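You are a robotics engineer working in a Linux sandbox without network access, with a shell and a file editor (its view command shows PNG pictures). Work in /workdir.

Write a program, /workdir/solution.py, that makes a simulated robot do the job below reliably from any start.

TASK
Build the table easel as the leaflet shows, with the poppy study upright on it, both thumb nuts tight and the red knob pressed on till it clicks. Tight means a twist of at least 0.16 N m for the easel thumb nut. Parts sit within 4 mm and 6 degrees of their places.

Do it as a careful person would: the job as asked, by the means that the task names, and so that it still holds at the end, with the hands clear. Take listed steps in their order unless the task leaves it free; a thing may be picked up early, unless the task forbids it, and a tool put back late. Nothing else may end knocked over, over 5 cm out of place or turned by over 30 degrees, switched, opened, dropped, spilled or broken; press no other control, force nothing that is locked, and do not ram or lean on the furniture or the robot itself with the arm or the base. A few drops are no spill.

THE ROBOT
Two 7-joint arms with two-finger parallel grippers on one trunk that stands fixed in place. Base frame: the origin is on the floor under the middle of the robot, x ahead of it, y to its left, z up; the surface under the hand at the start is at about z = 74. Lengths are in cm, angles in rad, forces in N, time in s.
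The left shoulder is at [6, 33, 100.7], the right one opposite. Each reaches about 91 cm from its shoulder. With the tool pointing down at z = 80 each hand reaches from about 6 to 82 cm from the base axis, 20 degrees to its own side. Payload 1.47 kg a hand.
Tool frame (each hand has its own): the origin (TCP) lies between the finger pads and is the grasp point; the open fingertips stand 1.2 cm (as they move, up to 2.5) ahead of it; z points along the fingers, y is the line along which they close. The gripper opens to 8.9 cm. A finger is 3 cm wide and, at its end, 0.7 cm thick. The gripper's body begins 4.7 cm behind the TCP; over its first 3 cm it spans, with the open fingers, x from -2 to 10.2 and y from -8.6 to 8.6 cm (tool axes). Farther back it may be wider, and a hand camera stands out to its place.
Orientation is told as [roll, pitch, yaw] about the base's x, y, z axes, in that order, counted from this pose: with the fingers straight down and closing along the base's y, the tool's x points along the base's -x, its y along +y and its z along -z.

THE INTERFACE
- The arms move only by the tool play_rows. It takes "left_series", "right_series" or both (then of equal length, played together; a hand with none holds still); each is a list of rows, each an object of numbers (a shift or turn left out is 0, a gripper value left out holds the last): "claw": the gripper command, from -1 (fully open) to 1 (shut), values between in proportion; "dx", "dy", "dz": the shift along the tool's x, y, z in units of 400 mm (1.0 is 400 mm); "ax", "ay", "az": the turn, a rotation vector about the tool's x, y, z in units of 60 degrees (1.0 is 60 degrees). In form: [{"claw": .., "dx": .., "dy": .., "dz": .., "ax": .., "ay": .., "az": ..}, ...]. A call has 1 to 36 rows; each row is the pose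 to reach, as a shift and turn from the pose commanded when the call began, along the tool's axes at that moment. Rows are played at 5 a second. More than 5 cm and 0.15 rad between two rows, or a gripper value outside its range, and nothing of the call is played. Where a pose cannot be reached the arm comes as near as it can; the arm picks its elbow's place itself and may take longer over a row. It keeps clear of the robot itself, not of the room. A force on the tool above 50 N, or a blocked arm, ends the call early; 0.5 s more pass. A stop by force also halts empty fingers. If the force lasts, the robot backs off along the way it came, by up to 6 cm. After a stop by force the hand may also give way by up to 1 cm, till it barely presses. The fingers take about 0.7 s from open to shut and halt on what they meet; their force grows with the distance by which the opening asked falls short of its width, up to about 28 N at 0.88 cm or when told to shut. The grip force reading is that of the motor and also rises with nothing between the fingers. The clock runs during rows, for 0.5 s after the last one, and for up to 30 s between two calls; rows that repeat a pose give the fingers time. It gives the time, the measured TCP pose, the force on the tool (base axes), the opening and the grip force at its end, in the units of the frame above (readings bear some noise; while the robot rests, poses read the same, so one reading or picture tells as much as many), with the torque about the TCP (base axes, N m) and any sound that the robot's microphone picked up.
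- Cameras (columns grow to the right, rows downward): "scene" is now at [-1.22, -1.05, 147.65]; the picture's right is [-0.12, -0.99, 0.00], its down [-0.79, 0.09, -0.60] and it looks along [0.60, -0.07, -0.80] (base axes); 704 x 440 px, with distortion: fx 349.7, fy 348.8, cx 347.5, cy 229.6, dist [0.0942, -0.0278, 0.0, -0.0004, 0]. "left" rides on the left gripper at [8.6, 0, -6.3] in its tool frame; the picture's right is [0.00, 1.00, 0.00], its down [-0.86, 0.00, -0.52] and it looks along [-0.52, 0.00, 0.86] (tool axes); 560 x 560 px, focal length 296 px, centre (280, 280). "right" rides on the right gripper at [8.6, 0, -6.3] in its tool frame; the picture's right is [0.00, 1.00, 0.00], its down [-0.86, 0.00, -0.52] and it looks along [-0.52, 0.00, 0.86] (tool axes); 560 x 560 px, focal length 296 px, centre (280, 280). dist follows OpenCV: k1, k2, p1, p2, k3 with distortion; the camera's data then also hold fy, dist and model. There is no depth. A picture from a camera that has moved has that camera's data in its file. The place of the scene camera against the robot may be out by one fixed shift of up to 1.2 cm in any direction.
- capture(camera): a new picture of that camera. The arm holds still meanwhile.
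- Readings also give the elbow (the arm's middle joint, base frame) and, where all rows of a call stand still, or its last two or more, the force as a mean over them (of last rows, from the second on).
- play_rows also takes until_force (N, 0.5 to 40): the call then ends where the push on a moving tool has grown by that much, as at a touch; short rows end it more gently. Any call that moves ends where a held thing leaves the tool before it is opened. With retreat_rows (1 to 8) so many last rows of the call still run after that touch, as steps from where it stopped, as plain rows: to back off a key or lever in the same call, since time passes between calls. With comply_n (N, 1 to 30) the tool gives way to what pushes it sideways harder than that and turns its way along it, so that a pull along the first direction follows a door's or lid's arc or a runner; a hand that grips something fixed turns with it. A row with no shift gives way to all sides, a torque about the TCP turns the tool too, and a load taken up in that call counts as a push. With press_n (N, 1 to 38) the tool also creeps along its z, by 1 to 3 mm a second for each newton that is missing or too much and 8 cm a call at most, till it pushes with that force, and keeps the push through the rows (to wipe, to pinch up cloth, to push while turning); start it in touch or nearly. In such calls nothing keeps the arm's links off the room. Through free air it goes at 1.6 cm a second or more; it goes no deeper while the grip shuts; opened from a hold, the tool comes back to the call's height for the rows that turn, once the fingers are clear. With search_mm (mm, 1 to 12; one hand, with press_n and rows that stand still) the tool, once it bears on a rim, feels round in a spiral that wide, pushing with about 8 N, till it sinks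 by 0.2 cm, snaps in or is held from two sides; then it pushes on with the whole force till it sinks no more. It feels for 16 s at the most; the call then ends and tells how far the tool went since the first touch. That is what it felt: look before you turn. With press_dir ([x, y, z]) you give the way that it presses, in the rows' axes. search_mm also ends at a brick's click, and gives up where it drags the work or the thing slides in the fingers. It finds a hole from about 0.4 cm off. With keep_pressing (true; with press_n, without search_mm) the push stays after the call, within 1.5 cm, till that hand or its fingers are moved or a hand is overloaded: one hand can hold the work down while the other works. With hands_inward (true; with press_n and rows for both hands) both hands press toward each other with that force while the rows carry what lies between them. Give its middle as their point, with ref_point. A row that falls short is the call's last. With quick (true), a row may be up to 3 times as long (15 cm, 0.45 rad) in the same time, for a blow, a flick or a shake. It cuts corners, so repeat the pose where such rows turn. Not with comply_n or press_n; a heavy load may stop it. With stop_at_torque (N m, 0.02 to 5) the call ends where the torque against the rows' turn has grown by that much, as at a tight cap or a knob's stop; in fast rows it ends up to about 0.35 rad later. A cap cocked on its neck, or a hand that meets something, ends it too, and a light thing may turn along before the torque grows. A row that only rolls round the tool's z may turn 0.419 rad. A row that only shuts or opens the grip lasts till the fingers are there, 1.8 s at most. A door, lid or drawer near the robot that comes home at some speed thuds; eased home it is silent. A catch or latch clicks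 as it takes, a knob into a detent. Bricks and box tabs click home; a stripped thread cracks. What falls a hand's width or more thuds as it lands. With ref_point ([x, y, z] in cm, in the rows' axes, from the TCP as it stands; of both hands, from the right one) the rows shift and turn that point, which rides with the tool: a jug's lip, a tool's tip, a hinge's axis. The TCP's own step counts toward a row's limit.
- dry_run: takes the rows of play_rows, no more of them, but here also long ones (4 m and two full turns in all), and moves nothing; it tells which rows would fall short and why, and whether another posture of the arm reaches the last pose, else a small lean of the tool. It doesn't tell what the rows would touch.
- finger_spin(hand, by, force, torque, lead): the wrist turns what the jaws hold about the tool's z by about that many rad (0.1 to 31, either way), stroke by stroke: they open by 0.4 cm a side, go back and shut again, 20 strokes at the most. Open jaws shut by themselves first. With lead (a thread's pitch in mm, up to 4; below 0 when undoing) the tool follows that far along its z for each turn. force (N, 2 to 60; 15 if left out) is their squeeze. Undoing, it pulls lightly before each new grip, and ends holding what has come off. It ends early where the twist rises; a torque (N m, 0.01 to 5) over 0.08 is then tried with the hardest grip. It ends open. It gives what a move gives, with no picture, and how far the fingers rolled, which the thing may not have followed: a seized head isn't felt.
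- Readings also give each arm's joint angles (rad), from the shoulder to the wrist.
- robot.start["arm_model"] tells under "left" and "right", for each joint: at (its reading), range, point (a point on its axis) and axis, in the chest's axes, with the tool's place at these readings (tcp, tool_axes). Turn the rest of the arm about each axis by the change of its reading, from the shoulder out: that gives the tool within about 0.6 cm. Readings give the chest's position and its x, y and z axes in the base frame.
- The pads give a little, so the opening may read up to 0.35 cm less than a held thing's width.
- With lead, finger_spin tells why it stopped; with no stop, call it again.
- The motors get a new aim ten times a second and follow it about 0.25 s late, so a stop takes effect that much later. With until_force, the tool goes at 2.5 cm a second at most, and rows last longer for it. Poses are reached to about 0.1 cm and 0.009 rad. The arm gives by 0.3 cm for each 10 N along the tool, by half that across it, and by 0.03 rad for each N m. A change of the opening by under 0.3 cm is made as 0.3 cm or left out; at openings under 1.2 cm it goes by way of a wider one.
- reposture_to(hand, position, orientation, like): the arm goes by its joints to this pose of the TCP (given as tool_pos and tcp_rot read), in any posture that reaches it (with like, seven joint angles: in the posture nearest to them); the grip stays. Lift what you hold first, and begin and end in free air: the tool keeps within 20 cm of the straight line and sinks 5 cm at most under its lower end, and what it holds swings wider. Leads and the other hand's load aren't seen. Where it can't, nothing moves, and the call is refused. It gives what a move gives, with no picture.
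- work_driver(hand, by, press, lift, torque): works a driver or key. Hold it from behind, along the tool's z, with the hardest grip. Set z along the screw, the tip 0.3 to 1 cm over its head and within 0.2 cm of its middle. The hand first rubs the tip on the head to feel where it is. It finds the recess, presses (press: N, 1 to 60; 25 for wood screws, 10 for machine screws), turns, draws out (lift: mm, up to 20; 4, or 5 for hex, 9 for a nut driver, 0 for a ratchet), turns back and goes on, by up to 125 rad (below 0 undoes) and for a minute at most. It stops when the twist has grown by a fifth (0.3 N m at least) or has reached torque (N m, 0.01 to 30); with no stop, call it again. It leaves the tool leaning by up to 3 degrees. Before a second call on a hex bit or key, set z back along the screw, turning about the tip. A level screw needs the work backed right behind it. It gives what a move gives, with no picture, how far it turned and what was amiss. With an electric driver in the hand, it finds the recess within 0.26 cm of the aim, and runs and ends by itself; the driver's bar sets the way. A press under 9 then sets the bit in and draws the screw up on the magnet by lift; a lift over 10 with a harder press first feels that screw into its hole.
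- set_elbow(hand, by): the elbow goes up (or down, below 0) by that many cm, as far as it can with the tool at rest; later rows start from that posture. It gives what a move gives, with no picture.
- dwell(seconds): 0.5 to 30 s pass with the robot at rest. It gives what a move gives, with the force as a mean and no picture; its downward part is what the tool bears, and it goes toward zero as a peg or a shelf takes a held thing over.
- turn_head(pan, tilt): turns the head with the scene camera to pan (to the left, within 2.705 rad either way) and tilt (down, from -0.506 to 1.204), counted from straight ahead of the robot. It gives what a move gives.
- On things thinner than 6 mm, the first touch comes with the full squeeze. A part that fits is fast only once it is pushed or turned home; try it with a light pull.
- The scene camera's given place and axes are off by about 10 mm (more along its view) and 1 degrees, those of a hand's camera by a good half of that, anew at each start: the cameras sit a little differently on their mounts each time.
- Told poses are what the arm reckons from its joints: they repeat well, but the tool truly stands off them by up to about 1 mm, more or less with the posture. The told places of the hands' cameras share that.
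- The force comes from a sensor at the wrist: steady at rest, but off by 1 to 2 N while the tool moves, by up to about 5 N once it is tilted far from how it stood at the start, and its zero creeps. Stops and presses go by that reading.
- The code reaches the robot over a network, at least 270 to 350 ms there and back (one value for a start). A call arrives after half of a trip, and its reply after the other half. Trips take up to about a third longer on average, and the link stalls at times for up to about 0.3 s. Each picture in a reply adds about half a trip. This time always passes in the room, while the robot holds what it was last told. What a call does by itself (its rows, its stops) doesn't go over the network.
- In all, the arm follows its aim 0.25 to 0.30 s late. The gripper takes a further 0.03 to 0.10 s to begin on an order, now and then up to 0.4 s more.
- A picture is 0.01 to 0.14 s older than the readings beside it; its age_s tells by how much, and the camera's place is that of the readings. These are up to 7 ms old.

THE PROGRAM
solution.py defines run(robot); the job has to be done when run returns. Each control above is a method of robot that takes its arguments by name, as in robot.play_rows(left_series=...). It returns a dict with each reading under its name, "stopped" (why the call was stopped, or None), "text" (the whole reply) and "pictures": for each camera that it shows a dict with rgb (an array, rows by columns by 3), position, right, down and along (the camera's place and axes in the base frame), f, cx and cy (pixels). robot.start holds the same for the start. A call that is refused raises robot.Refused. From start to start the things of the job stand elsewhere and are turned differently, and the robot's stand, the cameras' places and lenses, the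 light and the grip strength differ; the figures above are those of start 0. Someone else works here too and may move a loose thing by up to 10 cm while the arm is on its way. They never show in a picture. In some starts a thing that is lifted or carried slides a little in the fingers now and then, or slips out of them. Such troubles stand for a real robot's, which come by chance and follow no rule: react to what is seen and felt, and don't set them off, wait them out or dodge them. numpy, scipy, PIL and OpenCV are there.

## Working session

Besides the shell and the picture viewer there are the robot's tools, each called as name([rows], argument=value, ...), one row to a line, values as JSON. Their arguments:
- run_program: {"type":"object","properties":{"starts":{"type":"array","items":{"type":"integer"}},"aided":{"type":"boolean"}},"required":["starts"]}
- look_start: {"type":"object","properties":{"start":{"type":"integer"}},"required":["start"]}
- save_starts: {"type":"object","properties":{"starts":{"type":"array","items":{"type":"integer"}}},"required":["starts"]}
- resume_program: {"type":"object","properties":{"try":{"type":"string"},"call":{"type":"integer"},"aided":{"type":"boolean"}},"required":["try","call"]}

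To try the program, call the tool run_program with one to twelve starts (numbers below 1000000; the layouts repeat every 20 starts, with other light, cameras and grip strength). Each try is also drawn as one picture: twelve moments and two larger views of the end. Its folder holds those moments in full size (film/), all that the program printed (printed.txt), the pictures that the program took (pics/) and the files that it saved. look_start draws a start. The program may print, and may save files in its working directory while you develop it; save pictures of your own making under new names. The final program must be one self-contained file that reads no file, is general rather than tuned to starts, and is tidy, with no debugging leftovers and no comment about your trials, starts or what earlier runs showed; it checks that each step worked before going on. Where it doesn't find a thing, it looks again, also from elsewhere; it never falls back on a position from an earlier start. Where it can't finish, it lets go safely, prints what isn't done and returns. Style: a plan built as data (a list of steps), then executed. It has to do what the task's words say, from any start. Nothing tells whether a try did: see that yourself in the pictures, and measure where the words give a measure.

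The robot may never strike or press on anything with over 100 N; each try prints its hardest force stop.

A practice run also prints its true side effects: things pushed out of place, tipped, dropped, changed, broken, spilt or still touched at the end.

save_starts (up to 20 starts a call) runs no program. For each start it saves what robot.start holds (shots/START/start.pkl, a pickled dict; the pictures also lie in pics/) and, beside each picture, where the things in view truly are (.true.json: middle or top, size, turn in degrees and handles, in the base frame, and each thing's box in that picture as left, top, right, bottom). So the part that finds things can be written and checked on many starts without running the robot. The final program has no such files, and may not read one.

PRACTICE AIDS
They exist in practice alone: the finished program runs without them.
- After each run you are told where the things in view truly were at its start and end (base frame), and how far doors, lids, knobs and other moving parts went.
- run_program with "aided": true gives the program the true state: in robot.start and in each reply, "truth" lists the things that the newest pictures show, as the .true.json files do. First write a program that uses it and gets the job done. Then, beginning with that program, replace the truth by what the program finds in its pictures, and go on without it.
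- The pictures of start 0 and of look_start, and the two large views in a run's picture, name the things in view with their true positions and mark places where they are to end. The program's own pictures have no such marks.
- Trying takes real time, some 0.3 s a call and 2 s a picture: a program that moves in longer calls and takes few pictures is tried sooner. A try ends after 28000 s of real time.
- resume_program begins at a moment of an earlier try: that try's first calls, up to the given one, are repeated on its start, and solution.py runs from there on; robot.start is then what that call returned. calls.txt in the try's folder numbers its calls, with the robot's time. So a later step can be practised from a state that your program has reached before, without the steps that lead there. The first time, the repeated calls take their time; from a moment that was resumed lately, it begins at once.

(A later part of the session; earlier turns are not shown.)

```bash
cd /workdir; cat src/e_arm.py
```

```text
# ---------------------------------------------------------------------------- the arms

class Trouble(Exception):
    """A step did not go as planned."""


class NoWay(Trouble):
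    """No move could be planned."""


class Impasse(Exception):
    """A step went wrong in such a way that another attempt could do harm."""


class Linkage:
    """The kinematics of one arm, for many postures at once."""
    WRISTS = ((0.0, 1.3), (1.5, 1.0), (-1.5, 1.0), (0.0, -0.7))
    NATURAL = np.array([0.0, 0.0, 0.5, 0.0, 0.12, 0.0, 0.0])
    MARGIN = np.array([0.4, 0.4, 0.4, 0.7, 0.4, 0.4, 0.4])
    GIRTHS = ((6.5, 8.5, 6.0), (6.0, 8.5, 5.0), (5.0, 5.5, 3.5), (4.6, 6.0, 4.2))
    LEVER = 25.0

    def __init__(self, start, side):
        model = start["arm_model"][side]
        chest = pose(start["chest position"], Rotation.from_matrix(
            np.transpose(start["chest axes"])).as_matrix())
        self.zero = np.array(model["at"], float)
        self.points = moved(chest, model["point"])
        self.axes = unit(model["axis"]) @ chest[:3, :3].T
        self.tool = chest @ pose(model["tcp"], Rotation.from_matrix(
            np.transpose(model["tool_axes"])).as_matrix())
        self.shoulder = self.points[0]
        self.low, self.high = np.transpose(model["range"]) + [[0.1], [-0.1]]
        self.low[1], self.low[3], self.high[3] = -0.8, 0.45, 3.0
        self.screws = np.zeros((7, 4, 4))
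        self.screws[:, :3, :3] = np.cross(np.eye(3), self.axes[:, None])
        self.screws[:, :3, 3] = np.cross(self.points, self.axes)

    def forward(self, q):
        """Tool poses, and each joint's point and axis."""
        angle = (q - self.zero)[..., None, None]
        steps = (np.eye(4) + np.sin(angle) * self.screws
                 + (1 - np.cos(angle)) * (self.screws @ self.screws))
        for k in range(1, 7):
            steps[:, k] = steps[:, k - 1] @ steps[:, k]
        turned = steps[..., :3, :3]
        return (steps[:, 6] @ self.tool, (turned @ self.points[..., None])[..., 0]
                + steps[..., :3, 3], (turned @ self.axes[..., None])[..., 0])

    def strain(self, q):
        """How awkward the postures are, and the slope of that."""
        over = np.maximum(q - self.high + self.MARGIN, 0) + np.minimum(q - self.low - 0.4, 0)
        straight = np.maximum(0.45 - abs(q[:, 5]), 0)
        slope = 2 * self.NATURAL * q + 8 * over
        slope[:, 5] -= 8 * straight * np.sign(q[:, 5])
        return (self.NATURAL * q ** 2 + 4 * over ** 2).sum(1) + 4 * straight ** 2, slope

    def follow(self, q, goals, rounds=8, relax=0.0):
        """Postures near q that reach the goals, and whether they do."""
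        for k in range(rounds + 1):
            T, points, axes = self.forward(q)
            error = np.hstack([(goals[:, :3, 3] - T[:, :3, 3]) / self.LEVER, Rotation.from_matrix(
                goals[:, :3, :3] @ T[:, :3, :3].transpose(0, 2, 1)).as_rotvec()])
            if k == rounds:
                return q, np.linalg.norm(error, axis=1) < 0.004
            J = np.concatenate([np.cross(axes, T[:, None, :3, 3] - points) / self.LEVER, axes], 2)
            drift = -relax * self.strain(q)[1] * (k < rounds - 4)
            error -= (drift[:, None] @ J)[:, 0]
            step = drift + (J @ np.linalg.solve(J.transpose(0, 2, 1) @ J + 5e-4 * np.eye(6),
                                                error[..., None]))[..., 0]
            q = q + step / np.maximum(abs(step).max(1, keepdims=True) / 0.45, 1)
            if relax and k < rounds // 3:
                q[:, 6] = wrapped(q[:, 6])
                q[:, :6] = np.clip(q[:, :6], self.low[:6], self.high[:6])
            else:
                q = np.clip(q, self.low, self.high)

    def solve(self, goals):
        """Easy postures for the goals: the goals' indices and the postures."""
        wrist = goals[:, :3, 3] - 22 * goals[:, :3, 2] - self.shoulder
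        index = np.repeat(np.flatnonzero(np.linalg.norm(wrist, axis=1) < 74), len(self.WRISTS))
        q = np.tile([0, 0.1, 0, 1.5, 0, 0, 0], (len(index), 1))
        if not len(index):
            return index, q
        q[:, 0] = np.arctan2(wrist[index, 1], wrist[index, 0]) * np.sign(self.axes[0, 2])
        q[:, 4:6] = np.tile(self.WRISTS, (len(index) // len(self.WRISTS), 1))
        T, _, axes = self.forward(q)
        now, wanted = T[:, :3, 0], goals[index, :3, 0]
        q[:, 6] = np.arctan2((np.cross(now, wanted) * axes[:, 6]).sum(1), (now * wanted).sum(1))
        q, reached = self.follow(q, goals[index], 30, relax=0.15)
        return index[reached], q[reached]

    def gaps(self, q, obstacles, enough=3.0):
        """The least gap between the links and the obstacles in each posture."""
        return self.links(q).clearance(obstacles, enough).reshape(-1, 4).min(1)

    def links(self, q):
        """Four boxes for each posture: upper arm, two parts of the forearm, wrist."""
        T, p, axes = self.forward(q)
        back = T[:, :3, 2]
        elbow_end = p[:, 3] + 0.45 * (p[:, 4] - p[:, 3])
        a = np.stack([p[:, 1], p[:, 3], elbow_end, p[:, 5]], 1)
        b = np.stack([p[:, 3], elbow_end, p[:, 5], T[:, :3, 3] - 24.7 * back], 1)
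        onward = unit(b - a)
        across = unit(np.cross(axes[:, [3, 3, 3, 5]], onward))
        half = np.zeros(a.shape) + self.GIRTHS
        half[..., 2] += np.linalg.norm(b - a, axis=2) / 2
        return Boxes((a + b) / 2, np.stack([across, np.cross(onward, across), onward], 3), half)


class Arm:
    """One arm with its gripper and camera."""

    def __init__(self, robot, side):
        self.robot, self.side = robot, side
        self.linkage = Linkage(robot.start, side)
        self.load, self.grip = None, None
        self.engaged = False    # whether it has brought its load to the easel and must stay there
        self.clicked = False    # whether its load has been heard to click into place
        self.read(robot.start)
        self.aim = self.tool
        told = robot.start["pictures"][side]
        axes = Rotation.from_matrix(np.transpose([told[key] for key in ("right", "down", "along")]))
        self.mount = Guess(inv(self.tool) @ pose(told["position"], axes.as_matrix()),
                           cm=(0.45, 0.45, 0.9), rad=0.01)

    def read(self, reply):
        self.reply = reply
        value = {key.removeprefix(self.side + "_"): v for key, v in reply.items()}
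        self.tool = pose(value["tool_pos"],
                         Rotation.from_euler("xyz", value["tcp_rot"]).as_matrix() @ DOWN)
        self.chain = [self.tool]
        self.joints = np.array(value["joint angles"], float)
        self.opening = float(value["opening"])

    def command(self, name, **arguments):
        """Makes a call; tells whether it was taken. One that was broken off may have moved."""
        try:
            self.read(getattr(self.robot, name)(**arguments))
        except self.robot.Refused as refusal:
            LOG("refused", name, refusal)
            if "may have moved" in str(refusal):
                self.read(self.robot.dwell(seconds=0.5))
                self.aim = self.tool
            return False
        LOG("  ", self.side, name, self.reply["stopped"], "force", np.array(self.reply[self.side + "_contact_force"]), "opening", self.opening)
        self.clicked |= any(word in str(self.reply.get("heard")) for word in ("click", "snap"))
        if self.load and "left the tool" in (self.reply["stopped"] or ""):
            self.aim = self.tool
            raise Trouble(f"the {self.load.kind.name} slipped out of the fingers")
        return True

    def play(self, poses, opening=None, **options):
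        """Plays the poses as rows; tells whether the last one was reached."""
        for first in range(0, len(poses), 36):
            rows = []
            for T in poses[first:first + 36]:
                twist = to_twist(inv(self.aim) @ T) / np.repeat([40, PI / 3], 3)
                rows.append(dict(zip(("dx", "dy", "dz", "ax", "ay", "az"), map(float, twist))))
                if opening is not None:
                    rows[-1]["claw"] = float(np.clip(1 - 2 * opening / WIDE_OPEN, -1, 1))
            if not self.command("play_rows", **{f"{self.side}_series": rows}, **options):
                raise Trouble(f"a move of the {self.side} arm was refused")
            distance, angle = gap(T, self.tool)
            self.aim = self.tool if self.reply["stopped"] or distance > 0.17 or angle > 0.015 else T
            if self.reply["stopped"] or distance > 0.6 or angle > 0.04:
                return False
        return True

    def path(self, *goals, step=3.5, start=None):
        poses = [self.aim if start is None else start]
        for goal in goals:
            distance, angle = gap(poses[-1], goal)
            n = int(max(distance / step, angle / 0.11)) + 1
            poses += between(poses[-1], goal, np.arange(1, n + 1) / n)
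        return poses[1:]

    def move(self, *goals, step=3.5, opening=None, **options):
        return self.play(self.path(*goals, step=step), opening, **options)

    def press(self, way, force, **options):
        """Lets the tool creep along a way till it presses with a force."""
        self.play([self.aim], press_n=force, press_dir=(way @ self.aim[:3, :3]).tolist(), **options)
        self.aim = self.tool

    def set_fingers(self, opening):
        if abs(opening - self.opening) > 0.25:
            self.play([self.aim], opening)

    def swing(self, q, goal=None):
        """Goes straight by the joints to a posture. The robot keeps to that way only where it is
        near a straight line, so a wide swing is made in two halves. So is a refused one, unless it
        is short enough to be played as rows."""
        tools = self.linkage.forward(np.linspace(self.joints, q, 9))[0]
        goal = tools[-1] if goal is None else goal
        angles = Rotation.from_matrix(goal[:3, :3] @ DOWN).as_euler("xyz")
        bulge = tools[:, :3, 3] - np.linspace(tools[0, :3, 3], tools[-1, :3, 3], 9)
        wide = np.linalg.norm(bulge, axis=1).max() > 9
        if not wide and self.command("reposture_to", hand=self.side, position=goal[:3, 3].tolist(),
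                                     orientation=angles.tolist(), like=q.tolist()):
            self.aim = goal
        elif wide or abs(q - self.joints).max() > 0.45:
            self.swing((self.joints + q) / 2)
            self.swing(q, goal)
        else:
            self.move(*tools[2:-1:2], goal)
        meant, taken = self.linkage.forward(np.array([q, self.joints]))[1]
        if (self.reply["stopped"] or gap(goal, self.tool)[0] > 1.0
                or np.linalg.norm(meant - taken, axis=1).max() > 8):
            self.aim = self.tool
            raise Trouble(f"the {self.side} arm was stopped or went astray")

    def holds(self):
        """Whether the fingers are still as far apart as their load is wide."""
        return self.opening > self.grip.width - 0.5

    def hand(self, opening=None):
        """The gripper and what it holds, in the tool frame."""
        boxes = hand_boxes(self.opening if opening is None else opening)
        if self.load:
            boxes += self.load.shape.hull.at(self.load.local)
        return boxes

    def boxes(self):
        return self.linkage.links(self.joints[None]) + self.hand().at(self.tool)

    def capture(self, other):
        """A picture. The other arm may stand in it."""
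        picture = self.robot.capture(camera=self.side)["pictures"][self.side]
        self.chain = [self.tool, Guess(SAME, *DRIFT)]
        robot = hand_boxes(self.opening)[:-3].grown(0.1).at(self.tool)
        robot += other.linkage.links(other.joints[None])
        robot += hand_boxes(other.opening).grown(0.15).at(other.tool)
        return View(picture, self.chain + [self.mount], robot)
```

```bash
cd /workdir; timeout 500 python3 fcase.py -v v/case_3_pot_2_65.pkl v/case_5_ledge_2_41.pkl v/case_11_mast_1_43.pkl v/case_9_upright_1_70.pkl v/case_11_ledge_0_79.pkl v/case_11_mast_1_70.pkl v/case_9_knob_1_68.pkl v/case_9_mast_0_55.pkl v/case_9_mast_1_53.pkl 2>&1 | awk '{k=$0; if (k!=p) print; p=k}' | cut -c1-170
```

```text
    0 relay pot
    0 grasp pot right 7 6.05 [64.77, -20.59, 79.39]
    12 regrip pot
    12 hand over pot
    16 grasp pot left 5 1.48 [41.66, 1.55, 114.05]
    30 seating left 3.13 (0, -1, 5)
    34 TROUBLE there is no clear way for the left arm
    37 seating left 3.13 (0, -1, 5)
    37 TROUBLE there is no clear way for the left arm
    39 seating left 3.13 (0, -1, 5)
    39 TROUBLE there is no clear way for the left arm
    40 seating left 3.13 (0, -1, 5)
    40 TROUBLE there is no clear way for the left arm
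    42 seating left 3.13 (0, -1, 5)
    42 TROUBLE there is no clear way for the left arm
    43 seating left 3.13 (0, -1, 5)
    43 TROUBLE there is no clear way for the left arm
    45 seating left 3.13 (0, -1, 5)
    45 TROUBLE there is no clear way for the left arm
    47 seating left 3.13 (0, -1, 5)
    47 TROUBLE there is no clear way for the left arm
    48 seating left 3.13 (0, -1, 5)
    48 TROUBLE there is no clear way for the left arm
v/case_3_pot_2_65.pkl FAIL there is no clear way for the left arm [] t 48 cpu 13
    48 relay ledge
    48 grasp ledge left 40 6.79 [42.02, 6.52, 79.49]
    12 regrip ledge
    12 hand over ledge
    19 grasp ledge right 1 0.48 [36.45, 2.05, 116.13]
    33 seating right 0.18 (0, 0, 16)
    33 TROUBLE the right arm cannot make way
    36 seating right 0.18 (0, 0, 16)
    36 TROUBLE the right arm cannot make way
    37 seating right 0.18 (0, 0, 16)
    37 TROUBLE the right arm cannot make way
    39 seating right 0.18 (0, 0, 16)
    39 TROUBLE the right arm cannot make way
    41 seating right 0.18 (0, 0, 16)
    41 TROUBLE the right arm cannot make way
    42 seating right 0.18 (0, 0, 16)
    42 TROUBLE the right arm cannot make way
    44 seating right 0.18 (0, 0, 16)
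    44 TROUBLE the right arm cannot make way
    45 seating right 0.18 (0, 0, 16)
    45 TROUBLE the right arm cannot make way
    47 seating right 0.18 (0, 0, 16)
    47 TROUBLE the right arm cannot make way
v/case_5_ledge_2_41.pkl FAIL the right arm cannot make way [] t 47 cpu 51
    47 relay mast
    47 grasp mast left 20 6.15 [42.19, -16.17, 76.83]
    20 regrip mast
    20 hand over mast
    26 grasp mast right 1 1.2 [39.19, -0.11, 118.17]
    38 regrip mast
    38 TROUBLE the right arm cannot make way
    41 regrip mast
    41 TROUBLE the right arm cannot make way
    43 regrip mast
    43 TROUBLE the right arm cannot make way
    44 regrip mast
    44 TROUBLE the right arm cannot make way
    46 regrip mast
    46 TROUBLE the right arm cannot make way
    47 regrip mast
    47 TROUBLE the right arm cannot make way
    49 regrip mast
    49 TROUBLE the right arm cannot make way
    51 regrip mast
    51 TROUBLE the right arm cannot make way
    52 regrip mast
    52 TROUBLE the right arm cannot make way
v/case_11_mast_1_43.pkl FAIL the right arm cannot make way [] t 52 cpu 29
    52 relay upright
    52 grasp upright right 25 6.17 [70.48, -3.69, 76.75]
    12 regrip upright
    12 TROUBLE the upright can be neither set down nor handed over
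    14 regrip upright
    14 TROUBLE the upright can be neither set down nor handed over
    16 regrip upright
    16 TROUBLE the upright can be neither set down nor handed over
    17 regrip upright
    17 TROUBLE the upright can be neither set down nor handed over
    19 regrip upright
    19 TROUBLE the upright can be neither set down nor handed over
    20 regrip upright
    20 TROUBLE the upright can be neither set down nor handed over
    22 regrip upright
    22 TROUBLE the upright can be neither set down nor handed over
    24 regrip upright
    24 TROUBLE the upright can be neither set down nor handed over
    25 regrip upright
    25 TROUBLE the upright can be neither set down nor handed over
v/case_9_upright_1_70.pkl FAIL the upright can be neither set down nor handed over [] t 25 cpu 2
    25 relay ledge
    25 TROUBLE no hand can get at the ledge
    25 relay ledge
    25 TROUBLE no hand can get at the ledge
    25 relay ledge
    25 TROUBLE no hand can get at the ledge
    25 relay ledge
    25 TROUBLE no hand can get at the ledge
    25 relay ledge
    25 TROUBLE no hand can get at the ledge
    25 relay ledge
    25 TROUBLE no hand can get at the ledge
    25 relay ledge
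    25 TROUBLE no hand can get at the ledge
    25 relay ledge
    25 TROUBLE no hand can get at the ledge
    25 relay ledge
    25 TROUBLE no hand can get at the ledge
v/case_11_ledge_0_79.pkl FAIL no hand can get at the ledge [] t 0 cpu 2
    25 relay mast
    25 TROUBLE no hand can get at the mast
    25 relay mast
    25 TROUBLE no hand can get at the mast
    25 relay mast
    25 TROUBLE no hand can get at the mast
    25 relay mast
    25 TROUBLE no hand can get at the mast
    25 relay mast
    25 TROUBLE no hand can get at the mast
    25 relay mast
    25 TROUBLE no hand can get at the mast
    25 relay mast
    25 TROUBLE no hand can get at the mast
    25 relay mast
    25 TROUBLE no hand can get at the mast
    25 relay mast
    25 TROUBLE no hand can get at the mast
v/case_11_mast_1_70.pkl FAIL no hand can get at the mast [] t 0 cpu 2
    25 relay knob
    25 TROUBLE no hand can get at the knob
    25 relay knob
    25 TROUBLE no hand can get at the knob
    25 relay knob
    25 TROUBLE no hand can get at the knob
    25 relay knob
    25 TROUBLE no hand can get at the knob
    25 relay knob
    25 TROUBLE no hand can get at the knob
    25 relay knob
    25 TROUBLE no hand can get at the knob
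    25 relay knob
    25 TROUBLE no hand can get at the knob
    25 relay knob
    25 TROUBLE no hand can get at the knob
    25 relay knob
    25 TROUBLE no hand can get at the knob
v/case_9_knob_1_68.pkl FAIL no hand can get at the knob [] t 0 cpu 3
    25 relay mast
    25 TROUBLE no hand can get at the mast
    25 relay mast
    25 TROUBLE no hand can get at the mast
    25 relay mast
    25 TROUBLE no hand can get at the mast
    25 relay mast
    25 TROUBLE no hand can get at the mast
    25 relay mast
    25 TROUBLE no hand can get at the mast
    25 relay mast
    25 TROUBLE no hand can get at the mast
    25 relay mast
    25 TROUBLE no hand can get at the mast
    25 relay mast
    25 TROUBLE no hand can get at the mast
    25 relay mast
    25 TROUBLE no hand can get at the mast
v/case_9_mast_0_55.pkl FAIL no hand can get at the mast [] t 0 cpu 2
    25 relay mast
    25 TROUBLE no hand can get at the mast
    25 relay mast
    25 TROUBLE no hand can get at the mast
    25 relay mast
    25 TROUBLE no hand can get at the mast
    25 relay mast
    25 TROUBLE no hand can get at the mast
    25 relay mast
    25 TROUBLE no hand can get at the mast
    25 relay mast
    25 TROUBLE no hand can get at the mast
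    25 relay mast
    25 TROUBLE no hand can get at the mast
    25 relay mast
    25 TROUBLE no hand can get at the mast
    25 relay mast
    25 TROUBLE no hand can get at the mast
v/case_9_mast_1_53.pkl FAIL no hand can get at the mast [] t 0 cpu 2
```

View /workdir/v/s.png

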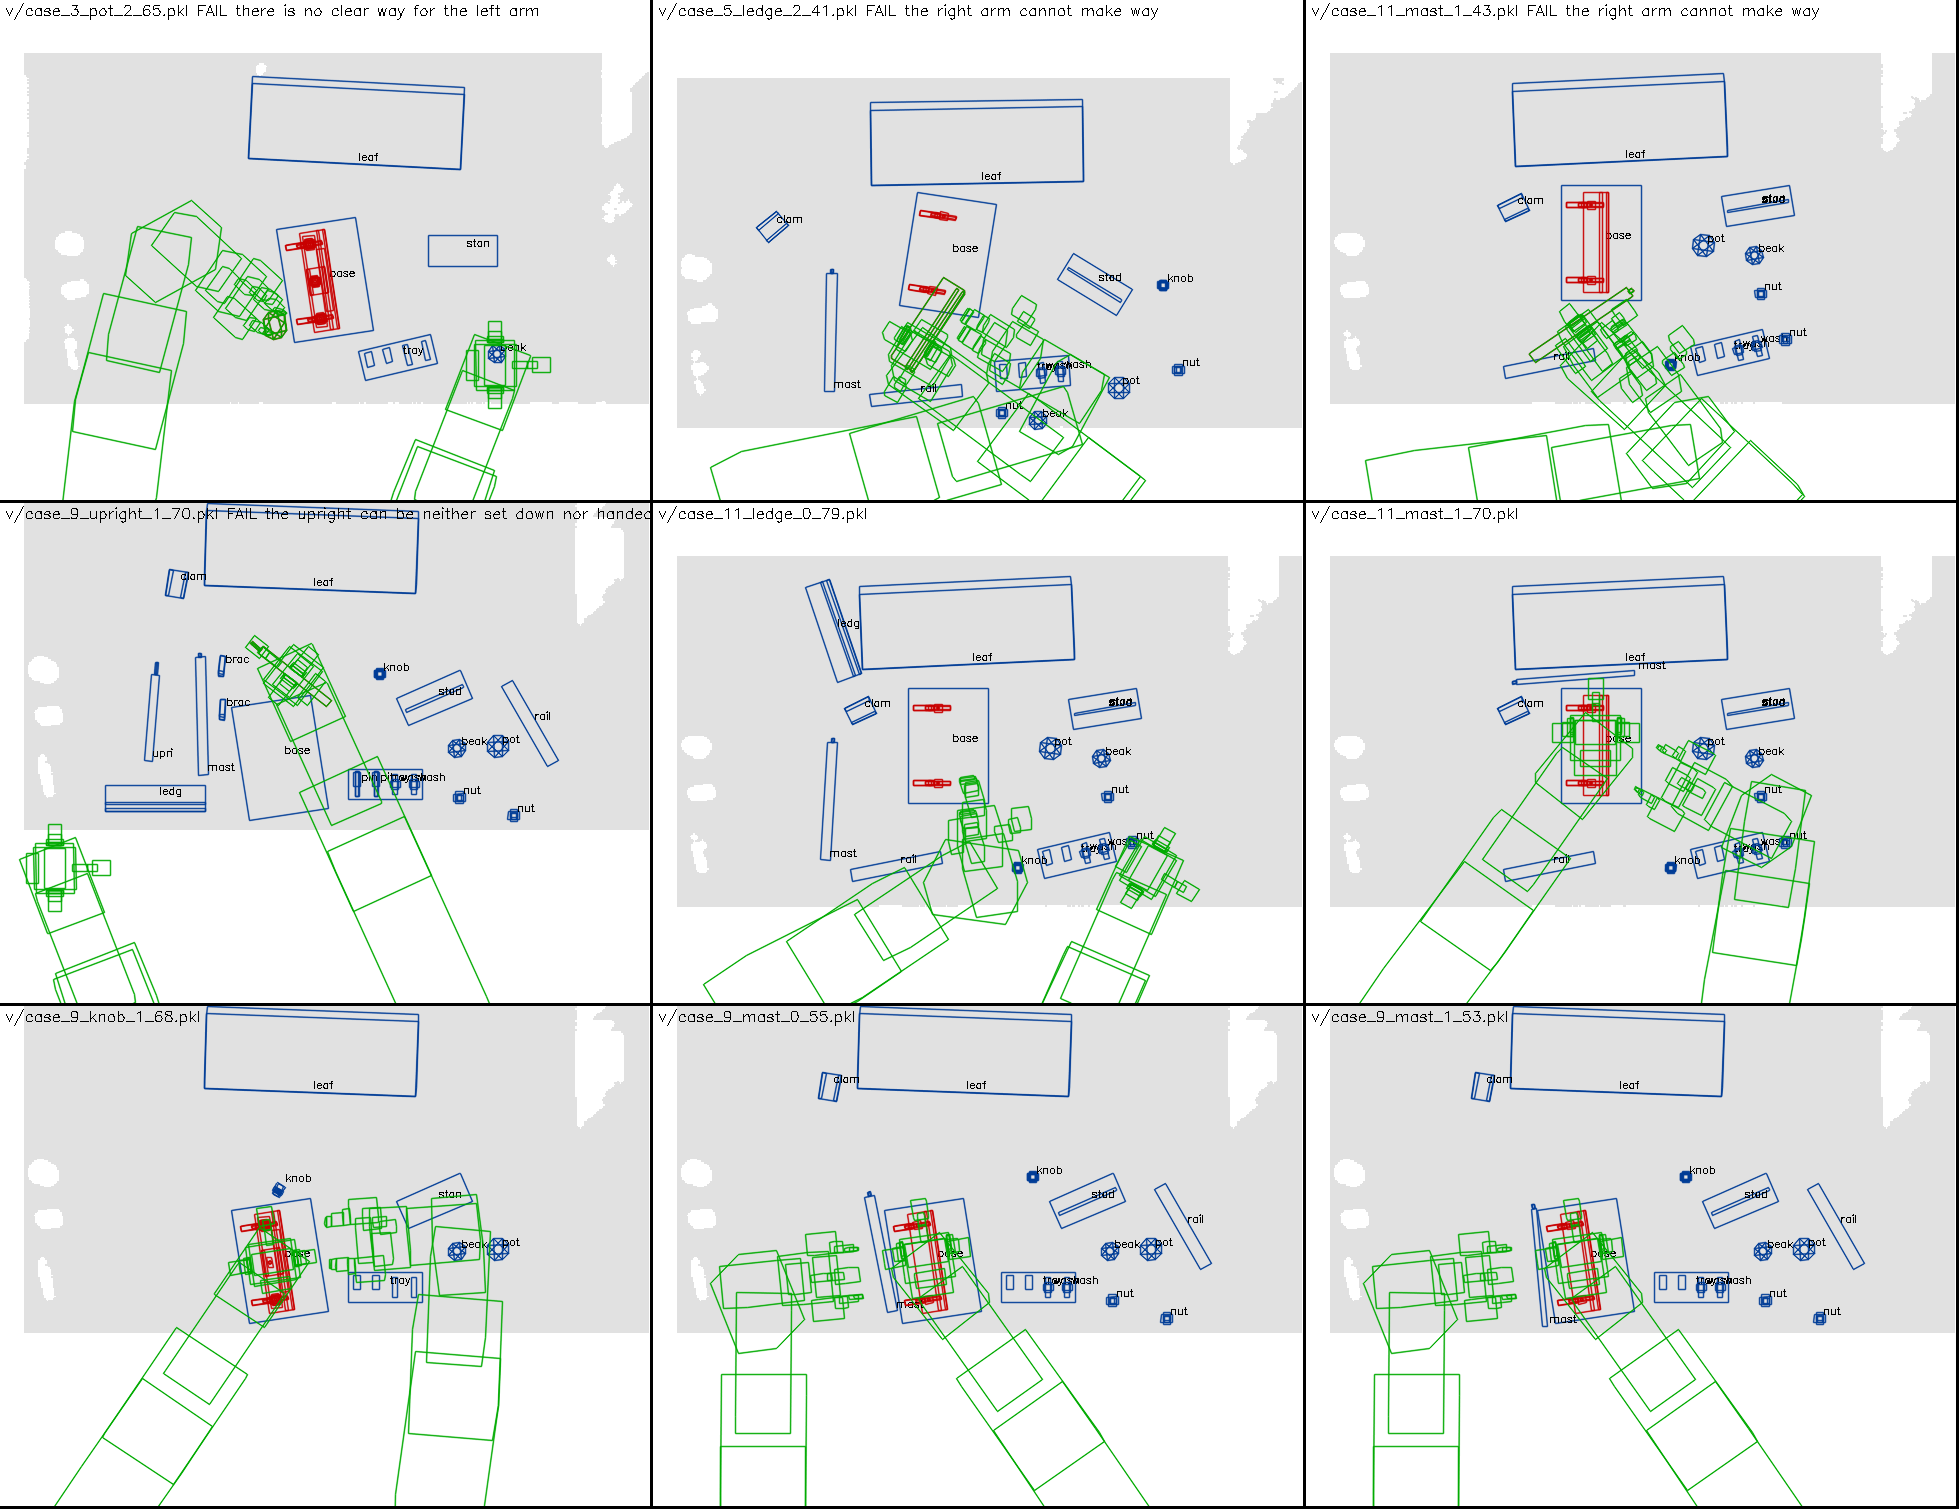

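```bash
cd /workdir; for d in runs/0{16,17,18,19,20,21,22,24,25,26,27}_start*; do [ -f $d/printed.txt ] && (grep -H -E "trouble|crash|Stopped" $d/printed.txt | cut -c1-160); done; echo; echo "slips by kind (unaided dev runs)"; for d in runs/0{16,17,18,19,20,21,22,24,25,26}_start*; do [ -f $d/dbg.txt ] && ! grep -q INJECT $d/dbg.txt && grep -h -E "TROUBLE the .*(slipped|no longer in)" $d/dbg.txt | awk '{print $5}'; done | sort | uniq -c | sort -rn; ls runs | cut -c1-3 | uniq -c | tr '\n' ' '
```

```text
runs/016_start20/printed.txt:trouble: there is no free place for the rail
runs/016_start21/printed.txt:trouble: there is no clear way for the left arm
runs/016_start25/printed.txt:trouble: no pot could be taken up in a way that serves
runs/016_start28/printed.txt:trouble: there is no free place for the rail
runs/016_start30/printed.txt:trouble: there is no free place for the mast
runs/016_start31/printed.txt:trouble: the ledge cannot be found
runs/016_start32/printed.txt:trouble: the ledge cannot be found
runs/016_start33/printed.txt:trouble: not found: stand, study
runs/016_start35/printed.txt:trouble: no ledge could be taken up in a way that serves
runs/016_start37/printed.txt:trouble: the ledge is stuck on its way
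runs/016_start38/printed.txt:trouble: no hand reaches the place
runs/016_start39/printed.txt:trouble: there is no free place for the washer
runs/017_start32/printed.txt:crash: ValueError('enough')
runs/019_start40/printed.txt:trouble: the ledge cannot be found
runs/019_start42/printed.txt:trouble: no hand can get at the brace
runs/019_start43/printed.txt:trouble: no hand can get at the study
runs/019_start44/printed.txt:trouble: no hand can get at the knob
runs/019_start45/printed.txt:trouble: the mast is not where it was
runs/019_start48/printed.txt:trouble: the right arm was stopped on its way
runs/019_start49/printed.txt:trouble: the ledge cannot be found
runs/019_start50/printed.txt:trouble: no hand can get at the study
runs/019_start51/printed.txt:trouble: no hand can get at the washer
runs/020_start52/printed.txt:trouble: the study can be neither set down nor handed over
runs/020_start53/printed.txt:trouble: the nut does not get tight
runs/020_start54/printed.txt:trouble: no hand can get at the mast
runs/020_start60/printed.txt:trouble: no hand can get at the nut
runs/020_start61/printed.txt:trouble: the rail cannot be found
runs/020_start63/printed.txt:trouble: no hand can get at the pin
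runs/022_start64/printed.txt:trouble: no hand can get at the pin
runs/022_start66/printed.txt:trouble: no hand can get at the study
runs/022_start69/printed.txt:trouble: the pin does not go in
runs/025_start83/printed.txt:trouble: no hand reaches the place
runs/027_start118/printed.txt:Stopped: the nut can be neither set down nor handed over.

slips by kind (unaided dev runs)
     10 ledge
      6 pin
      3 nut
      3 base
      2 upright
      2 study
      2 mast
      2 brace
      1 knob
      1 beaker
      1 002       1 003       1 004       2 005      12 006       2 007       9 008       3 009       1 010       1 011       3 012       1 013       1 014       1 015      12 016       1 017       1 018      12 019      12 020       1 021      12 022      12 023       1 024      12 025      12 026      12 027 
```

```bash
cd /workdir; for r in 019_start43 019_start50 020_start52 022_start66 025_start83; do echo "== $r"; awk '/==== STEP poppy study/{f=1} f' runs/$r/dbg.txt | grep -E "TROUBLE|found again|grasp|slipped|left the tool|regrip|hand over|seating|in hand" | cut -c1-150 | awk '{k=$0; sub(/^ *[0-9]+ +[0-9.]+ /,"",k); if (k!=p) print; p=k}' | head -14; done; for d in runs/025_start*; do echo $d $(cat $d/printed.txt | head -3 | cut -c1-100); done
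```

```text
== 019_start43
 451 1022.5 grasp study right 6 0.050 [ 54.736 -40.955  89.234]
 486 1110.0 found again: study [85.78  26.884 85.248] [-0.518 -0.63  -0.578] False
 486 1110.0 TROUBLE no hand can get at the study
== 019_start50
 444 1057.3 grasp study right 6 0.050 [ 61.649 -33.899  89.204]
 449 1062.3 found again: study [ 75.897 -35.112  74.252] [ 0. -1. -0.] True
 449 1062.3 TROUBLE no hand can get at the study
== 020_start52
 657 1501.8 grasp study right 0 0.350 [ 42.397 -28.028  89.125]
 666 1516.2 in hand [ 0.038  0.01  -0.056 -0.     0.011  0.   ]
 666 1516.2 seating right 0.360 [0 -2 4]
 672 1529.0 in hand [ 0.033 -0.006 -0.282 -0.     0.002 -0.001]
 675 1534.0 in hand [ 0.027  0.017  0.101 -0.002 -0.002 -0.005]
 714 1603.7 in hand [-0.01   0.017  0.067  0.002 -0.003 -0.008]
 717 1606.3 in hand [ 0.002  0.018  0.07   0.001 -0.004 -0.007]
 722 1629.7 in hand [-0.031  0.031  0.052  0.003 -0.05   0.002]
 726 1634.2 in hand [ 0.057  0.024 -0.004  0.003 -0.001 -0.009]
 729 1636.9 in hand [ 0.077  0.022  0.015 -0.002 -0.001 -0.007]
 766 1707.9 TROUBLE in put_in the study does not go in
 768 1711.9 TROUBLE the study does not go in
 772 1715.8 seating right 0.210 [0 -2 4]
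 776 1719.9 in hand [ 0.098  0.     0.067  0.001 -0.037  0.   ]
== 022_start66
 481 1089.6 grasp study right 0 0.080 [ 59.346 -24.658  89.201]
 489 1102.2    right play_rows stopped in row 3 (right hand): the held thing left the tool; the commanded pose is now the measured one force [ 0.   0.
 489 1102.2 TROUBLE the study slipped out of the fingers
 501 1119.8 found again: study [ 92.497 -39.917  81.74 ] [-0.687  0.691 -0.222] False
 501 1119.8 grasp study right 21 8.540 [ 92.276 -42.873  81.993]
 538 1214.2 TROUBLE the study cannot be found
 540 1214.2 grasp study right 21 8.600 [ 92.276 -42.873  81.993]
 577 1312.6 TROUBLE the study cannot be found
 591 1349.4 TROUBLE no hand can get at the study
== 025_start83
runs/025_start76 done up to brush beaker t 1474.3 wall 5578
runs/025_start77 done up to brush beaker t 1231.1 wall 5257
runs/025_start78 done up to brush beaker t 1393.2 wall 5795
runs/025_start79 done up to brush beaker t 1235.7 wall 5219
runs/025_start80 done up to brush beaker t 1377.4 wall 5386
runs/025_start81 done up to brush beaker t 2076.8 wall 7162
runs/025_start82 done up to brush beaker t 1331.1 wall 5253
runs/025_start83 trouble: no hand reaches the place done up to left brace t 561.9 wall 1448
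runs/025_start84 done up to brush beaker t 1414.1 wall 5419
runs/025_start85 done up to brush beaker t 1393.9 wall 5639
runs/025_start86 done up to brush beaker t 1413.5 wall 5763
runs/025_start87 done up to brush beaker t 1424.7 wall 5632
```

```bash
cd /workdir; python3 - <<'E'
from ed import sub
# hand-over: arms stay on their own sides
sub('i_handle.py','''                total += costs + grip.cost
''','''                wrists = (hovers - tools) @ (0, 0, -22, 1)
                apart = wrists[:, 1] * np.sign(taker.linkage.shoulder[1])
                total += costs + grip.cost + np.where(apart < -4, np.inf, 0.1 * (apart < 8))
''')
sub('i_handle.py','''        whether there was a way to."""
        thing, taker''','''        whether there was a way to that does not cross the arms."""
        thing, taker''')
sub('i_handle.py','raise Trouble(f"the {thing.kind.name} can be neither','raise NoWay(f"the {thing.kind.name} can be neither')
sub('i_handle.py','raise Trouble(f"no hand can get at the {thing.kind.name}")','raise NoWay(f"no hand can get at the {thing.kind.name}")')
sub('i_handle.py','''    def lay_down(self, arm):
        """Leaves a load that cannot be set down properly just as it hangs in the hand."""
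        if arm.load:
''','''    def unload(self, arm):
        """Empties a hand. A load that cannot be set down properly is left just as it hangs."""
        with contextlib.suppress(NoWay):
            self.empty_hand(arm)
        if arm.load:
''')
sub('j_build.py','''        actions = self.empty_hand, self.lay_down, self.retire
        for action, arm in itertools.product(actions, self.arms):
''','''        for action, arm in itertools.product((self.unload, self.retire), self.arms):
''')
sub('j_build.py','''        obstacles = self.scene.room() + self.scene.boxes([base] + self.scene.riders())
        for stance in self.picks(base, self.wishes(base.kind)):
''','''        obstacles = self.scene.room() + self.scene.boxes([base])
        for stance in self.picks(base, self.wishes(base.kind)):
            if stance.sweep().touch(self.scene.easel(), 0.4):
                continue
''')
sub('j_build.py','''    def base_serves(self, step):''','''    def draw_back(self, thing):
        """Drags the base away from a part that it hems in, and moves the part to a free place."""
        scene, base = self.scene, self.scene.base
        start = np.r_[base.T[:2, 3], yaw_of(base.T)]
        goals = [start + far * np.array([np.cos(angle), np.sin(angle), 0])
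                 for far in (4, 7, 10) for angle in np.arange(8) * PI / 4]
        wishes = list(itertools.product(self.arms, thing.kind.grips + thing.makeshifts))
        parts = thing.T @ np.array(thing.kind.turns)
        built = base.shape.hull + scene.easel().at(inv(base.T))
        for track, cost in sorted(zip(*self.best_tracks(goals)), key=lambda pair: pair[1]):
            things = scene.boxes([thing, base]) + built.grown(0.5).at(flat(*track[-1]))
            if cost < 3 and self.stances(wishes, parts, thing.exit, things):
                LOG("drawing back", track[-1] - start)
                self.drag(flat(*track.T))
                return self.shift_thing(thing, self.work_room)

    def base_serves(self, step):''')
sub('g_scene.py','''    def every(self, name):''','''    def easel(self):
        """The room taken by what has been built on the base."""
        return Boxes.join(t.shape.hull.at(t.T) for t in self.riders())

    def every(self, name):''')
sub('j_build.py','''    def do(self, step):
        """Carries out a step, starting it afresh after a mishap."""
        reasons = []
        while len(reasons) < 9:
            try:
                if reasons:
                    self.recover(thorough=reasons[-1] in reasons[:-1] or "astray" in reasons[-1])
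''','''    def loosen(self):
        """Gets out of a dead end: empties the hands and frees the parts that the easel hems in."""
        for arm in self.arms:
            self.unload(arm)
        for thing in self.scene.movable():
            if thing.misses["hemmed in"]:
                self.draw_back(thing)

    def do(self, step):
        """Carries out a step, starting it afresh after a mishap."""
        reasons, dead_end = [], False
        while len(reasons) < 9:
            try:
                if reasons:
                    self.recover(thorough=reasons[-1] in reasons[:-1] or "astray" in reasons[-1])
                if dead_end:
                    self.loosen()
''')
sub('j_build.py','''                reasons.append(str(trouble))
''','''                dead_end = isinstance(trouble, NoWay) and str(trouble) in reasons
                reasons.append(str(trouble))
''')
sub('f_parts.py','''        + grips([(9.81, -5, 1.5)], -Z, (Y, -Y), 3.38, {0: 0.7, 0.25: 1.7}, play=0.75))),''','''        + grips([(9.81, -5, 1.5)], -Z, (Y, -Y), 3.38, {0: 0.7, 0.25: 1.7}, play=0.75)
        + grips([(-10.05, -5, 1.5)], -Z, (-Y,), 2.9, {-0.25: 3}, play=1.1)
        + grips([(9.81, -5, 1.5)], -Z, (-Y,), 3.38, {-0.25: 3.7}, play=0.75))),''')
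s=open('fake.py').read().replace("'base track',","'base track','drawing back',"); open('fake.py','w').write(s)
E
ls v/case_* | xargs -P2 -n5 sh -c 'timeout 500 python3 fcase.py "$@"' _ 2>&1 | cut -c1-170
```

```text
v/case_5_ledge_2_41.pkl ok [] t 60 cpu 2
v/case_9_knob_1_68.pkl ok [] t 147 cpu 7
v/case_11_ledge_0_79.pkl FAIL no hand can get at the ledge [] t 0 cpu 9
v/case_11_mast_1_43.pkl ok [] t 108 cpu 4
v/case_9_mast_0_55.pkl ok [] t 114 cpu 5
v/case_9_mast_1_53.pkl ok [] t 152 cpu 5
v/case_11_mast_1_70.pkl FAIL no hand can get at the mast [] t 0 cpu 8
v/case_9_upright_1_70.pkl ok [] t 65 cpu 2
v/case_3_pot_2_61.pkl ok [] t 97 cpu 7
v/case_3_pot_2_65.pkl ok [] t 91 cpu 7
```

```bash
cd /workdir; python3 - <<'E'
from ed import sub
sub('j_build.py','''            if cost < 3 and self.stances(wishes, parts, thing.exit, things):
                LOG("drawing back", track[-1] - start)
''','''            if cost < 100 and self.stances(wishes, parts, thing.exit, things):
                LOG("drawing back", track[-1] - start)
                self.clear(base.shape.hull.grown(0.75).at(flat(*track.T)), [thing])
''')
E
timeout 500 python3 fcase.py -v v/case_11_mast_1_70.pkl v/case_9_knob_1_68.pkl v/case_9_mast_0_55.pkl v/case_3_pot_2_65.pkl v/case_9_upright_1_70.pkl 2>&1 | grep -v viewpoints | cut -c1-170
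```

```text
    0 relay mast
    0 TROUBLE no hand can get at the mast
    0 relay mast
    0 TROUBLE no hand can get at the mast
    0 relay mast
    0 TROUBLE no hand can get at the mast
    0 relay mast
    0 TROUBLE no hand can get at the mast
    0 relay mast
    0 TROUBLE no hand can get at the mast
    0 relay mast
    0 TROUBLE no hand can get at the mast
    0 relay mast
    0 TROUBLE no hand can get at the mast
    0 relay mast
    0 TROUBLE no hand can get at the mast
    0 relay mast
    0 TROUBLE no hand can get at the mast
v/case_11_mast_1_70.pkl FAIL no hand can get at the mast [] t 0 cpu 12
    0 relay knob
    0 TROUBLE no hand can get at the knob
    0 relay knob
    0 TROUBLE no hand can get at the knob
    0 drawing back [0.0, 10.0, 0.0]
    3 grasp base left 16 3.14 [44.9, -8.06, 78.27]
    13 drag 16 of 16
    22 grasp knob right 103 8.87 [67.95, -1.55, 77.12]
    57 base track 0.5 [[54.0, 4.0, 0.15], [54.0, -1.0, 0.15]]
    64 grasp base left 16 3.12 [44.9, 1.94, 78.27]
    75 drag 16 of 16
    85 relay knob
    85 grasp knob left 5 8.76 [55.93, 25.79, 77.06]
    99 regrip knob
    113 grasp knob left 0 0.06 [57.9, 27.0, 77.24]
    124 seating left 0.07 (0, 0, 3.6)
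v/case_9_knob_1_68.pkl ok [] t 147 cpu 6
    147 relay mast
    147 TROUBLE no hand can get at the mast
    147 relay mast
    147 TROUBLE no hand can get at the mast
    147 drawing back [2.83, -2.83, 0.0]
    4 grasp base left 6 0.15 [44.81, -7.45, 78.02]
    16 drag 16 of 16
    26 grasp mast left 3 0.12 [57.72, 9.81, 76.96]
    51 base track 0.2 [[55.41, -2.41, 0.15], [54.0, -1.0, 0.15]]
    51 grasp base left 6 0.09 [47.64, -10.27, 78.02]
    62 drag 16 of 16
    72 grasp mast left 3 0.09 [57.25, 18.0, 76.96]
    83 seating left 0.56 (0, 0, 10.7)
v/case_9_mast_0_55.pkl ok [] t 114 cpu 4
    114 relay pot
    114 grasp pot right 7 6.05 [64.77, -20.59, 79.39]
    12 regrip pot
    12 hand over pot
    16 grasp pot left 5 1.48 [41.66, 1.55, 114.05]
    30 seating left 3.13 (0, -1, 5)
    34 TROUBLE there is no clear way for the left arm
    37 seating left 3.13 (0, -1, 5)
    37 TROUBLE there is no clear way for the left arm
    54 grasp pot right 1 0.51 [50.35, 18.52, 79.04]
    71 seating right 1.09 (0, -1, 5)
v/case_3_pot_2_65.pkl ok [] t 91 cpu 6
    91 relay upright
    91 grasp upright right 25 6.17 [70.48, -3.69, 76.75]
    12 regrip upright
    12 TROUBLE the upright can be neither set down nor handed over
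    14 regrip upright
    14 TROUBLE the upright can be neither set down nor handed over
    30 grasp upright left 3 0.21 [65.03, 24.28, 77.03]
    43 seating left 0.58 (0, 0, 5.2)
v/case_9_upright_1_70.pkl ok [] t 65 cpu 2
```

```bash
cd /workdir; python3 - <<'E'
from ed import sub
sub('f_parts.py','''        self.rests = [self.resting(T) for T in self.lies]
''','''        self.rests = []
        for T in self.lies:
            corners = self.shape.body.at(T).corners().reshape(-1, 3)
            middle = (corners.min(0) + corners.max(0)) / 2
            self.rests.append(shift(-middle[0], -middle[1], -corners[:, 2].min()) @ T)
''')
sub('f_parts.py','''    def resting(self, T):
        """The pose with the axes of T in which it rests squarely over the origin."""
        corners = self.shape.body.at(T).corners().reshape(-1, 3)
        middle = (corners.min(0) + corners.max(0)) / 2
        return shift(-middle[0], -middle[1], -corners[:, 2].min()) @ T

''','')
s=open('src/i_handle.py').read()
a=s.index("    def unload(self"); b=s.index("    def clear(self")
s=s[:a]+'''    def unload(self, arm):
        """Empties a hand. A load that cannot be set down properly goes back into its holder, or is
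        left lying in whatever way suits the grip."""
        thing = arm.load
        with contextlib.suppress(NoWay):
            self.empty_hand(arm)
        if thing and thing.carrier:
            nows = {(thing.carrier, self.held(thing.carrier)): 0}
            rest = thing.kind.settled(pose(axes=DOWN) @ thing.local)[1]
            stance = self.placing(thing, rest, nows, nows, Boxes())
            if stance:
                self.set_down(thing.carrier, stance)

'''+s[b:]
open('src/i_handle.py','w').write(s)
E
diff -r src_027 src; timeout 300 python3 fcase.py v/case_9_upright_1_70.pkl v/case_3_pot_2_65.pkl; python3 final.py; python3 v/unused.py
```

```text
diff -r src_027/f_parts.py src/f_parts.py
220,221c220,222
<     def suited(self, wishes, rest):
<         """Those of the wishes (arm, grip) that come from above when it lies in that way."""
---
>     def suited(self, wishes, *rests):
>         """Those of the wishes (arm, grip) that come from above when it lies in one of the ways."""
>         poses = np.reshape([rest @ spin for rest in rests for spin in self.turns], (-1, 4, 4))
223c224
<                 if (rest @ np.array(self.turns) @ grip.T)[:, 2, 2].min() < -0.4}
---
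>                 if ((poses @ grip.T)[:, 2, 2] < -0.4).any()}
254c255,257
<         + grips([(9.81, -5, 1.5)], -Z, (Y, -Y), 3.38, {0: 0.7, 0.25: 1.7}, play=0.75))),
---
>         + grips([(9.81, -5, 1.5)], -Z, (Y, -Y), 3.38, {0: 0.7, 0.25: 1.7}, play=0.75)
>         + grips([(-10.05, -5, 1.5)], -Z, (-Y,), 2.9, {-0.25: 3}, play=1.1)
>         + grips([(9.81, -5, 1.5)], -Z, (-Y,), 3.38, {-0.25: 3.7}, play=0.75))),
diff -r src_027/g_scene.py src/g_scene.py
224a225,228
>     def easel(self):
>         """The room taken by what has been built on the base."""
>         return Boxes.join(t.shape.hull.at(t.T) for t in self.riders())
> 
diff -r src_027/i_handle.py src/i_handle.py
198c198
<         """Free places for a thing in holders and on the table, the likeliest to serve first."""
---
>         """Free places for a thing on the table, the likeliest to serve first."""
218c218,235
<         return scene.free_slots(thing) + list(poses[order[free[order]]])
---
>         return list(poses[order[free[order]]])
> 
>     def placing(self, thing, rest, nows, laters, keep_out):
>         """A stance, if there is one, for leaving a thing in a holder or in a way of lying with one
>         of the wishes in nows, such that one of those in laters can take it up again."""
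>         turns, things = thing.kind.turns, self.scene.boxes([thing])
>         spots, size = self.spots(thing, keep_out, rest), 24 if len(turns) < 8 else 4
>         batches = [spots[first:first + size] for first in range(0, 16 * size, size)]
>         for batch in filter(None, [self.scene.free_slots(thing)] + batches):
>             parts = np.array([T @ spin for T in batch for spin in turns])
>             puts, again = self.stances(nows, self.ABOVE @ parts, thing.LIFT, things), {}
>             for s in self.stances(laters, parts, thing.LIFT, things)[::-1] if puts else []:
>                 again[s.tag // len(turns)] = s.cost + laters[s.arm, s.grip]
>             options = [(s.cost + nows[s.arm, s.grip] + again[s.tag // len(turns)], s)
>                        for s in puts if s.tag // len(turns) in again]
>             if options:
>                 return min(options, key=lambda option: option[0])[1]
>         return None
221,240c238,249
<         """A stance, if there is one, for setting a thing down with one of the wishes in nows, such
<         that one of those in laters can take it up again. If none of nows can set it down the
<         usual way up, it is laid on a side from which another grip can."""
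<         kind, turns, things = thing.kind, thing.kind.turns, self.scene.boxes([thing])
<         size, rests = 24 if len(turns) < 8 else 4, kind.rests[:1]
<         if not kind.suited(nows, rests[0]):
<             laters = kind.suited(self.wishes(kind), rests[0])
<             rests = [rest for rest in kind.rests
<                      if kind.suited(nows, rest) and kind.suited(laters, rest)]
<         for rest in rests:
<             spots = self.spots(thing, keep_out, rest)
<             for first in range(0, min(len(spots), 16 * size), size):
<                 parts = np.array([T @ spin for T in spots[first:first + size] for spin in turns])
<                 puts, again = self.stances(nows, self.ABOVE @ parts, thing.LIFT, things), {}
<                 for s in self.stances(laters, parts, thing.LIFT, things)[::-1] if puts else []:
<                     again[s.tag // len(turns)] = s.cost + laters[s.arm, s.grip]
<                 options = [(s.cost + nows[s.arm, s.grip] + again[s.tag // len(turns)], s)
<                            for s in puts if s.tag // len(turns) in again]
<                 if options:
<                     return min(options, key=lambda option: option[0])[1]
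---
>         """The same for the usual way of lying. If none of nows can set it down so, it is left in a
>         way from which other grips can turn it into that, in one go or else in two."""
>         kind, rests = thing.kind, thing.kind.rests[:1]
>         if kind.suited(nows, *rests):
>             return self.placing(thing, *rests, nows, laters, keep_out)
>         for _ in range(2):
>             laters = kind.suited(self.wishes(kind), *rests)
>             rests = [rest for rest in kind.rests if kind.suited(laters, rest)]
>             for rest in [rest for rest in rests if kind.suited(nows, rest)]:
>                 stance = self.placing(thing, rest, nows, laters, keep_out)
>                 if stance:
>                     return stance
245c254
<         whether there was a way to."""
---
>         whether there was a way to that does not cross the arms."""
261c270,272
<                 total += costs + grip.cost
---
>                 wrists = (hovers - tools) @ (0, 0, -22, 1)
>                 apart = wrists[:, 1] * np.sign(taker.linkage.shoulder[1])
>                 total += costs + grip.cost + np.where(apart < -4, np.inf, 0.1 * (apart < 8))
291c302
<         raise Trouble(f"the {thing.kind.name} can be neither set down nor handed over")
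---
>         raise NoWay(f"the {thing.kind.name} can be neither set down nor handed over")
315c326
<                     raise Trouble(f"no hand can get at the {thing.kind.name}")
---
>                     raise NoWay(f"no hand can get at the {thing.kind.name}")
318c329,332
<             nows = {wish: s.cost for wish, s in sorted(picks.items(), key=lambda p: p[1].cost)[:8]}
---
>             ranked = sorted(picks, key=lambda wish: picks[wish].cost)
>             limit = picks[ranked[0]].cost + 2.5
>             regular = [wish for wish in ranked if wish[1] in usual and picks[wish].cost < limit]
>             nows = {wish: picks[wish].cost for wish in ranked[:8] + regular[:4]}
332a347,359
> 
>     def unload(self, arm):
>         """Empties a hand. A load that cannot be set down properly goes back into its holder, or is
>         left lying in whatever way suits the grip."""
>         thing = arm.load
>         with contextlib.suppress(NoWay):
>             self.empty_hand(arm)
>         if thing and thing.carrier:
>             nows = {(thing.carrier, self.held(thing.carrier)): 0}
>             rest = thing.kind.settled(pose(axes=DOWN) @ thing.local)[1]
>             stance = self.placing(thing, rest, nows, nows, Boxes())
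>             if stance:
>                 self.set_down(thing.carrier, stance)
diff -r src_027/j_build.py src/j_build.py
227c227
<         obstacles = self.scene.room() + self.scene.boxes([base] + self.scene.riders())
---
>         obstacles = self.scene.room() + self.scene.boxes([base])
228a229,230
>             if stance.sweep().touch(self.scene.easel(), 0.4):
>                 continue
261a264,280
>     def draw_back(self, thing):
>         """Drags the base away from a part that it hems in, and moves the part to a free place."""
>         scene, base = self.scene, self.scene.base
>         start = np.r_[base.T[:2, 3], yaw_of(base.T)]
>         goals = [start + far * np.array([np.cos(angle), np.sin(angle), 0])
>                  for far in (4, 7, 10) for angle in np.arange(8) * PI / 4]
>         wishes = list(itertools.product(self.arms, thing.kind.grips + thing.makeshifts))
>         parts = thing.T @ np.array(thing.kind.turns)
>         built = base.shape.hull + scene.easel().at(inv(base.T))
>         for track, cost in sorted(zip(*self.best_tracks(goals)), key=lambda pair: pair[1]):
>             things = scene.boxes([thing, base]) + built.grown(0.5).at(flat(*track[-1]))
>             if cost < 100 and self.stances(wishes, parts, thing.exit, things):
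>                 LOG("drawing back", track[-1] - start)
>                 self.clear(base.shape.hull.grown(0.75).at(flat(*track.T)), [thing])
>                 self.drag(flat(*track.T))
>                 return self.shift_thing(thing, self.work_room)
> 
623a643,650
>     def loosen(self):
>         """Gets out of a dead end: empties the hands and frees the parts that the easel hems in."""
>         for arm in self.arms:
>             self.unload(arm)
>         for thing in self.scene.movable():
>             if thing.misses["hemmed in"]:
>                 self.draw_back(thing)
> 
626c653
<         reasons = []
---
>         reasons, dead_end = [], False
630a658,659
>                 if dead_end:
>                     self.loosen()
641a671
>                 dead_end = isinstance(trouble, NoWay) and str(trouble) in reasons
647c677
<         for action, arm in itertools.product((self.empty_hand, self.retire), self.arms):
---
>         for action, arm in itertools.product((self.unload, self.retire), self.arms):
v/case_9_upright_1_70.pkl ok [] t 65 cpu 2
v/case_3_pot_2_65.pkl ok [] t 91 cpu 7
2987 lines
unused def __add__
unused def __getitem__
unused def __post_init__
```

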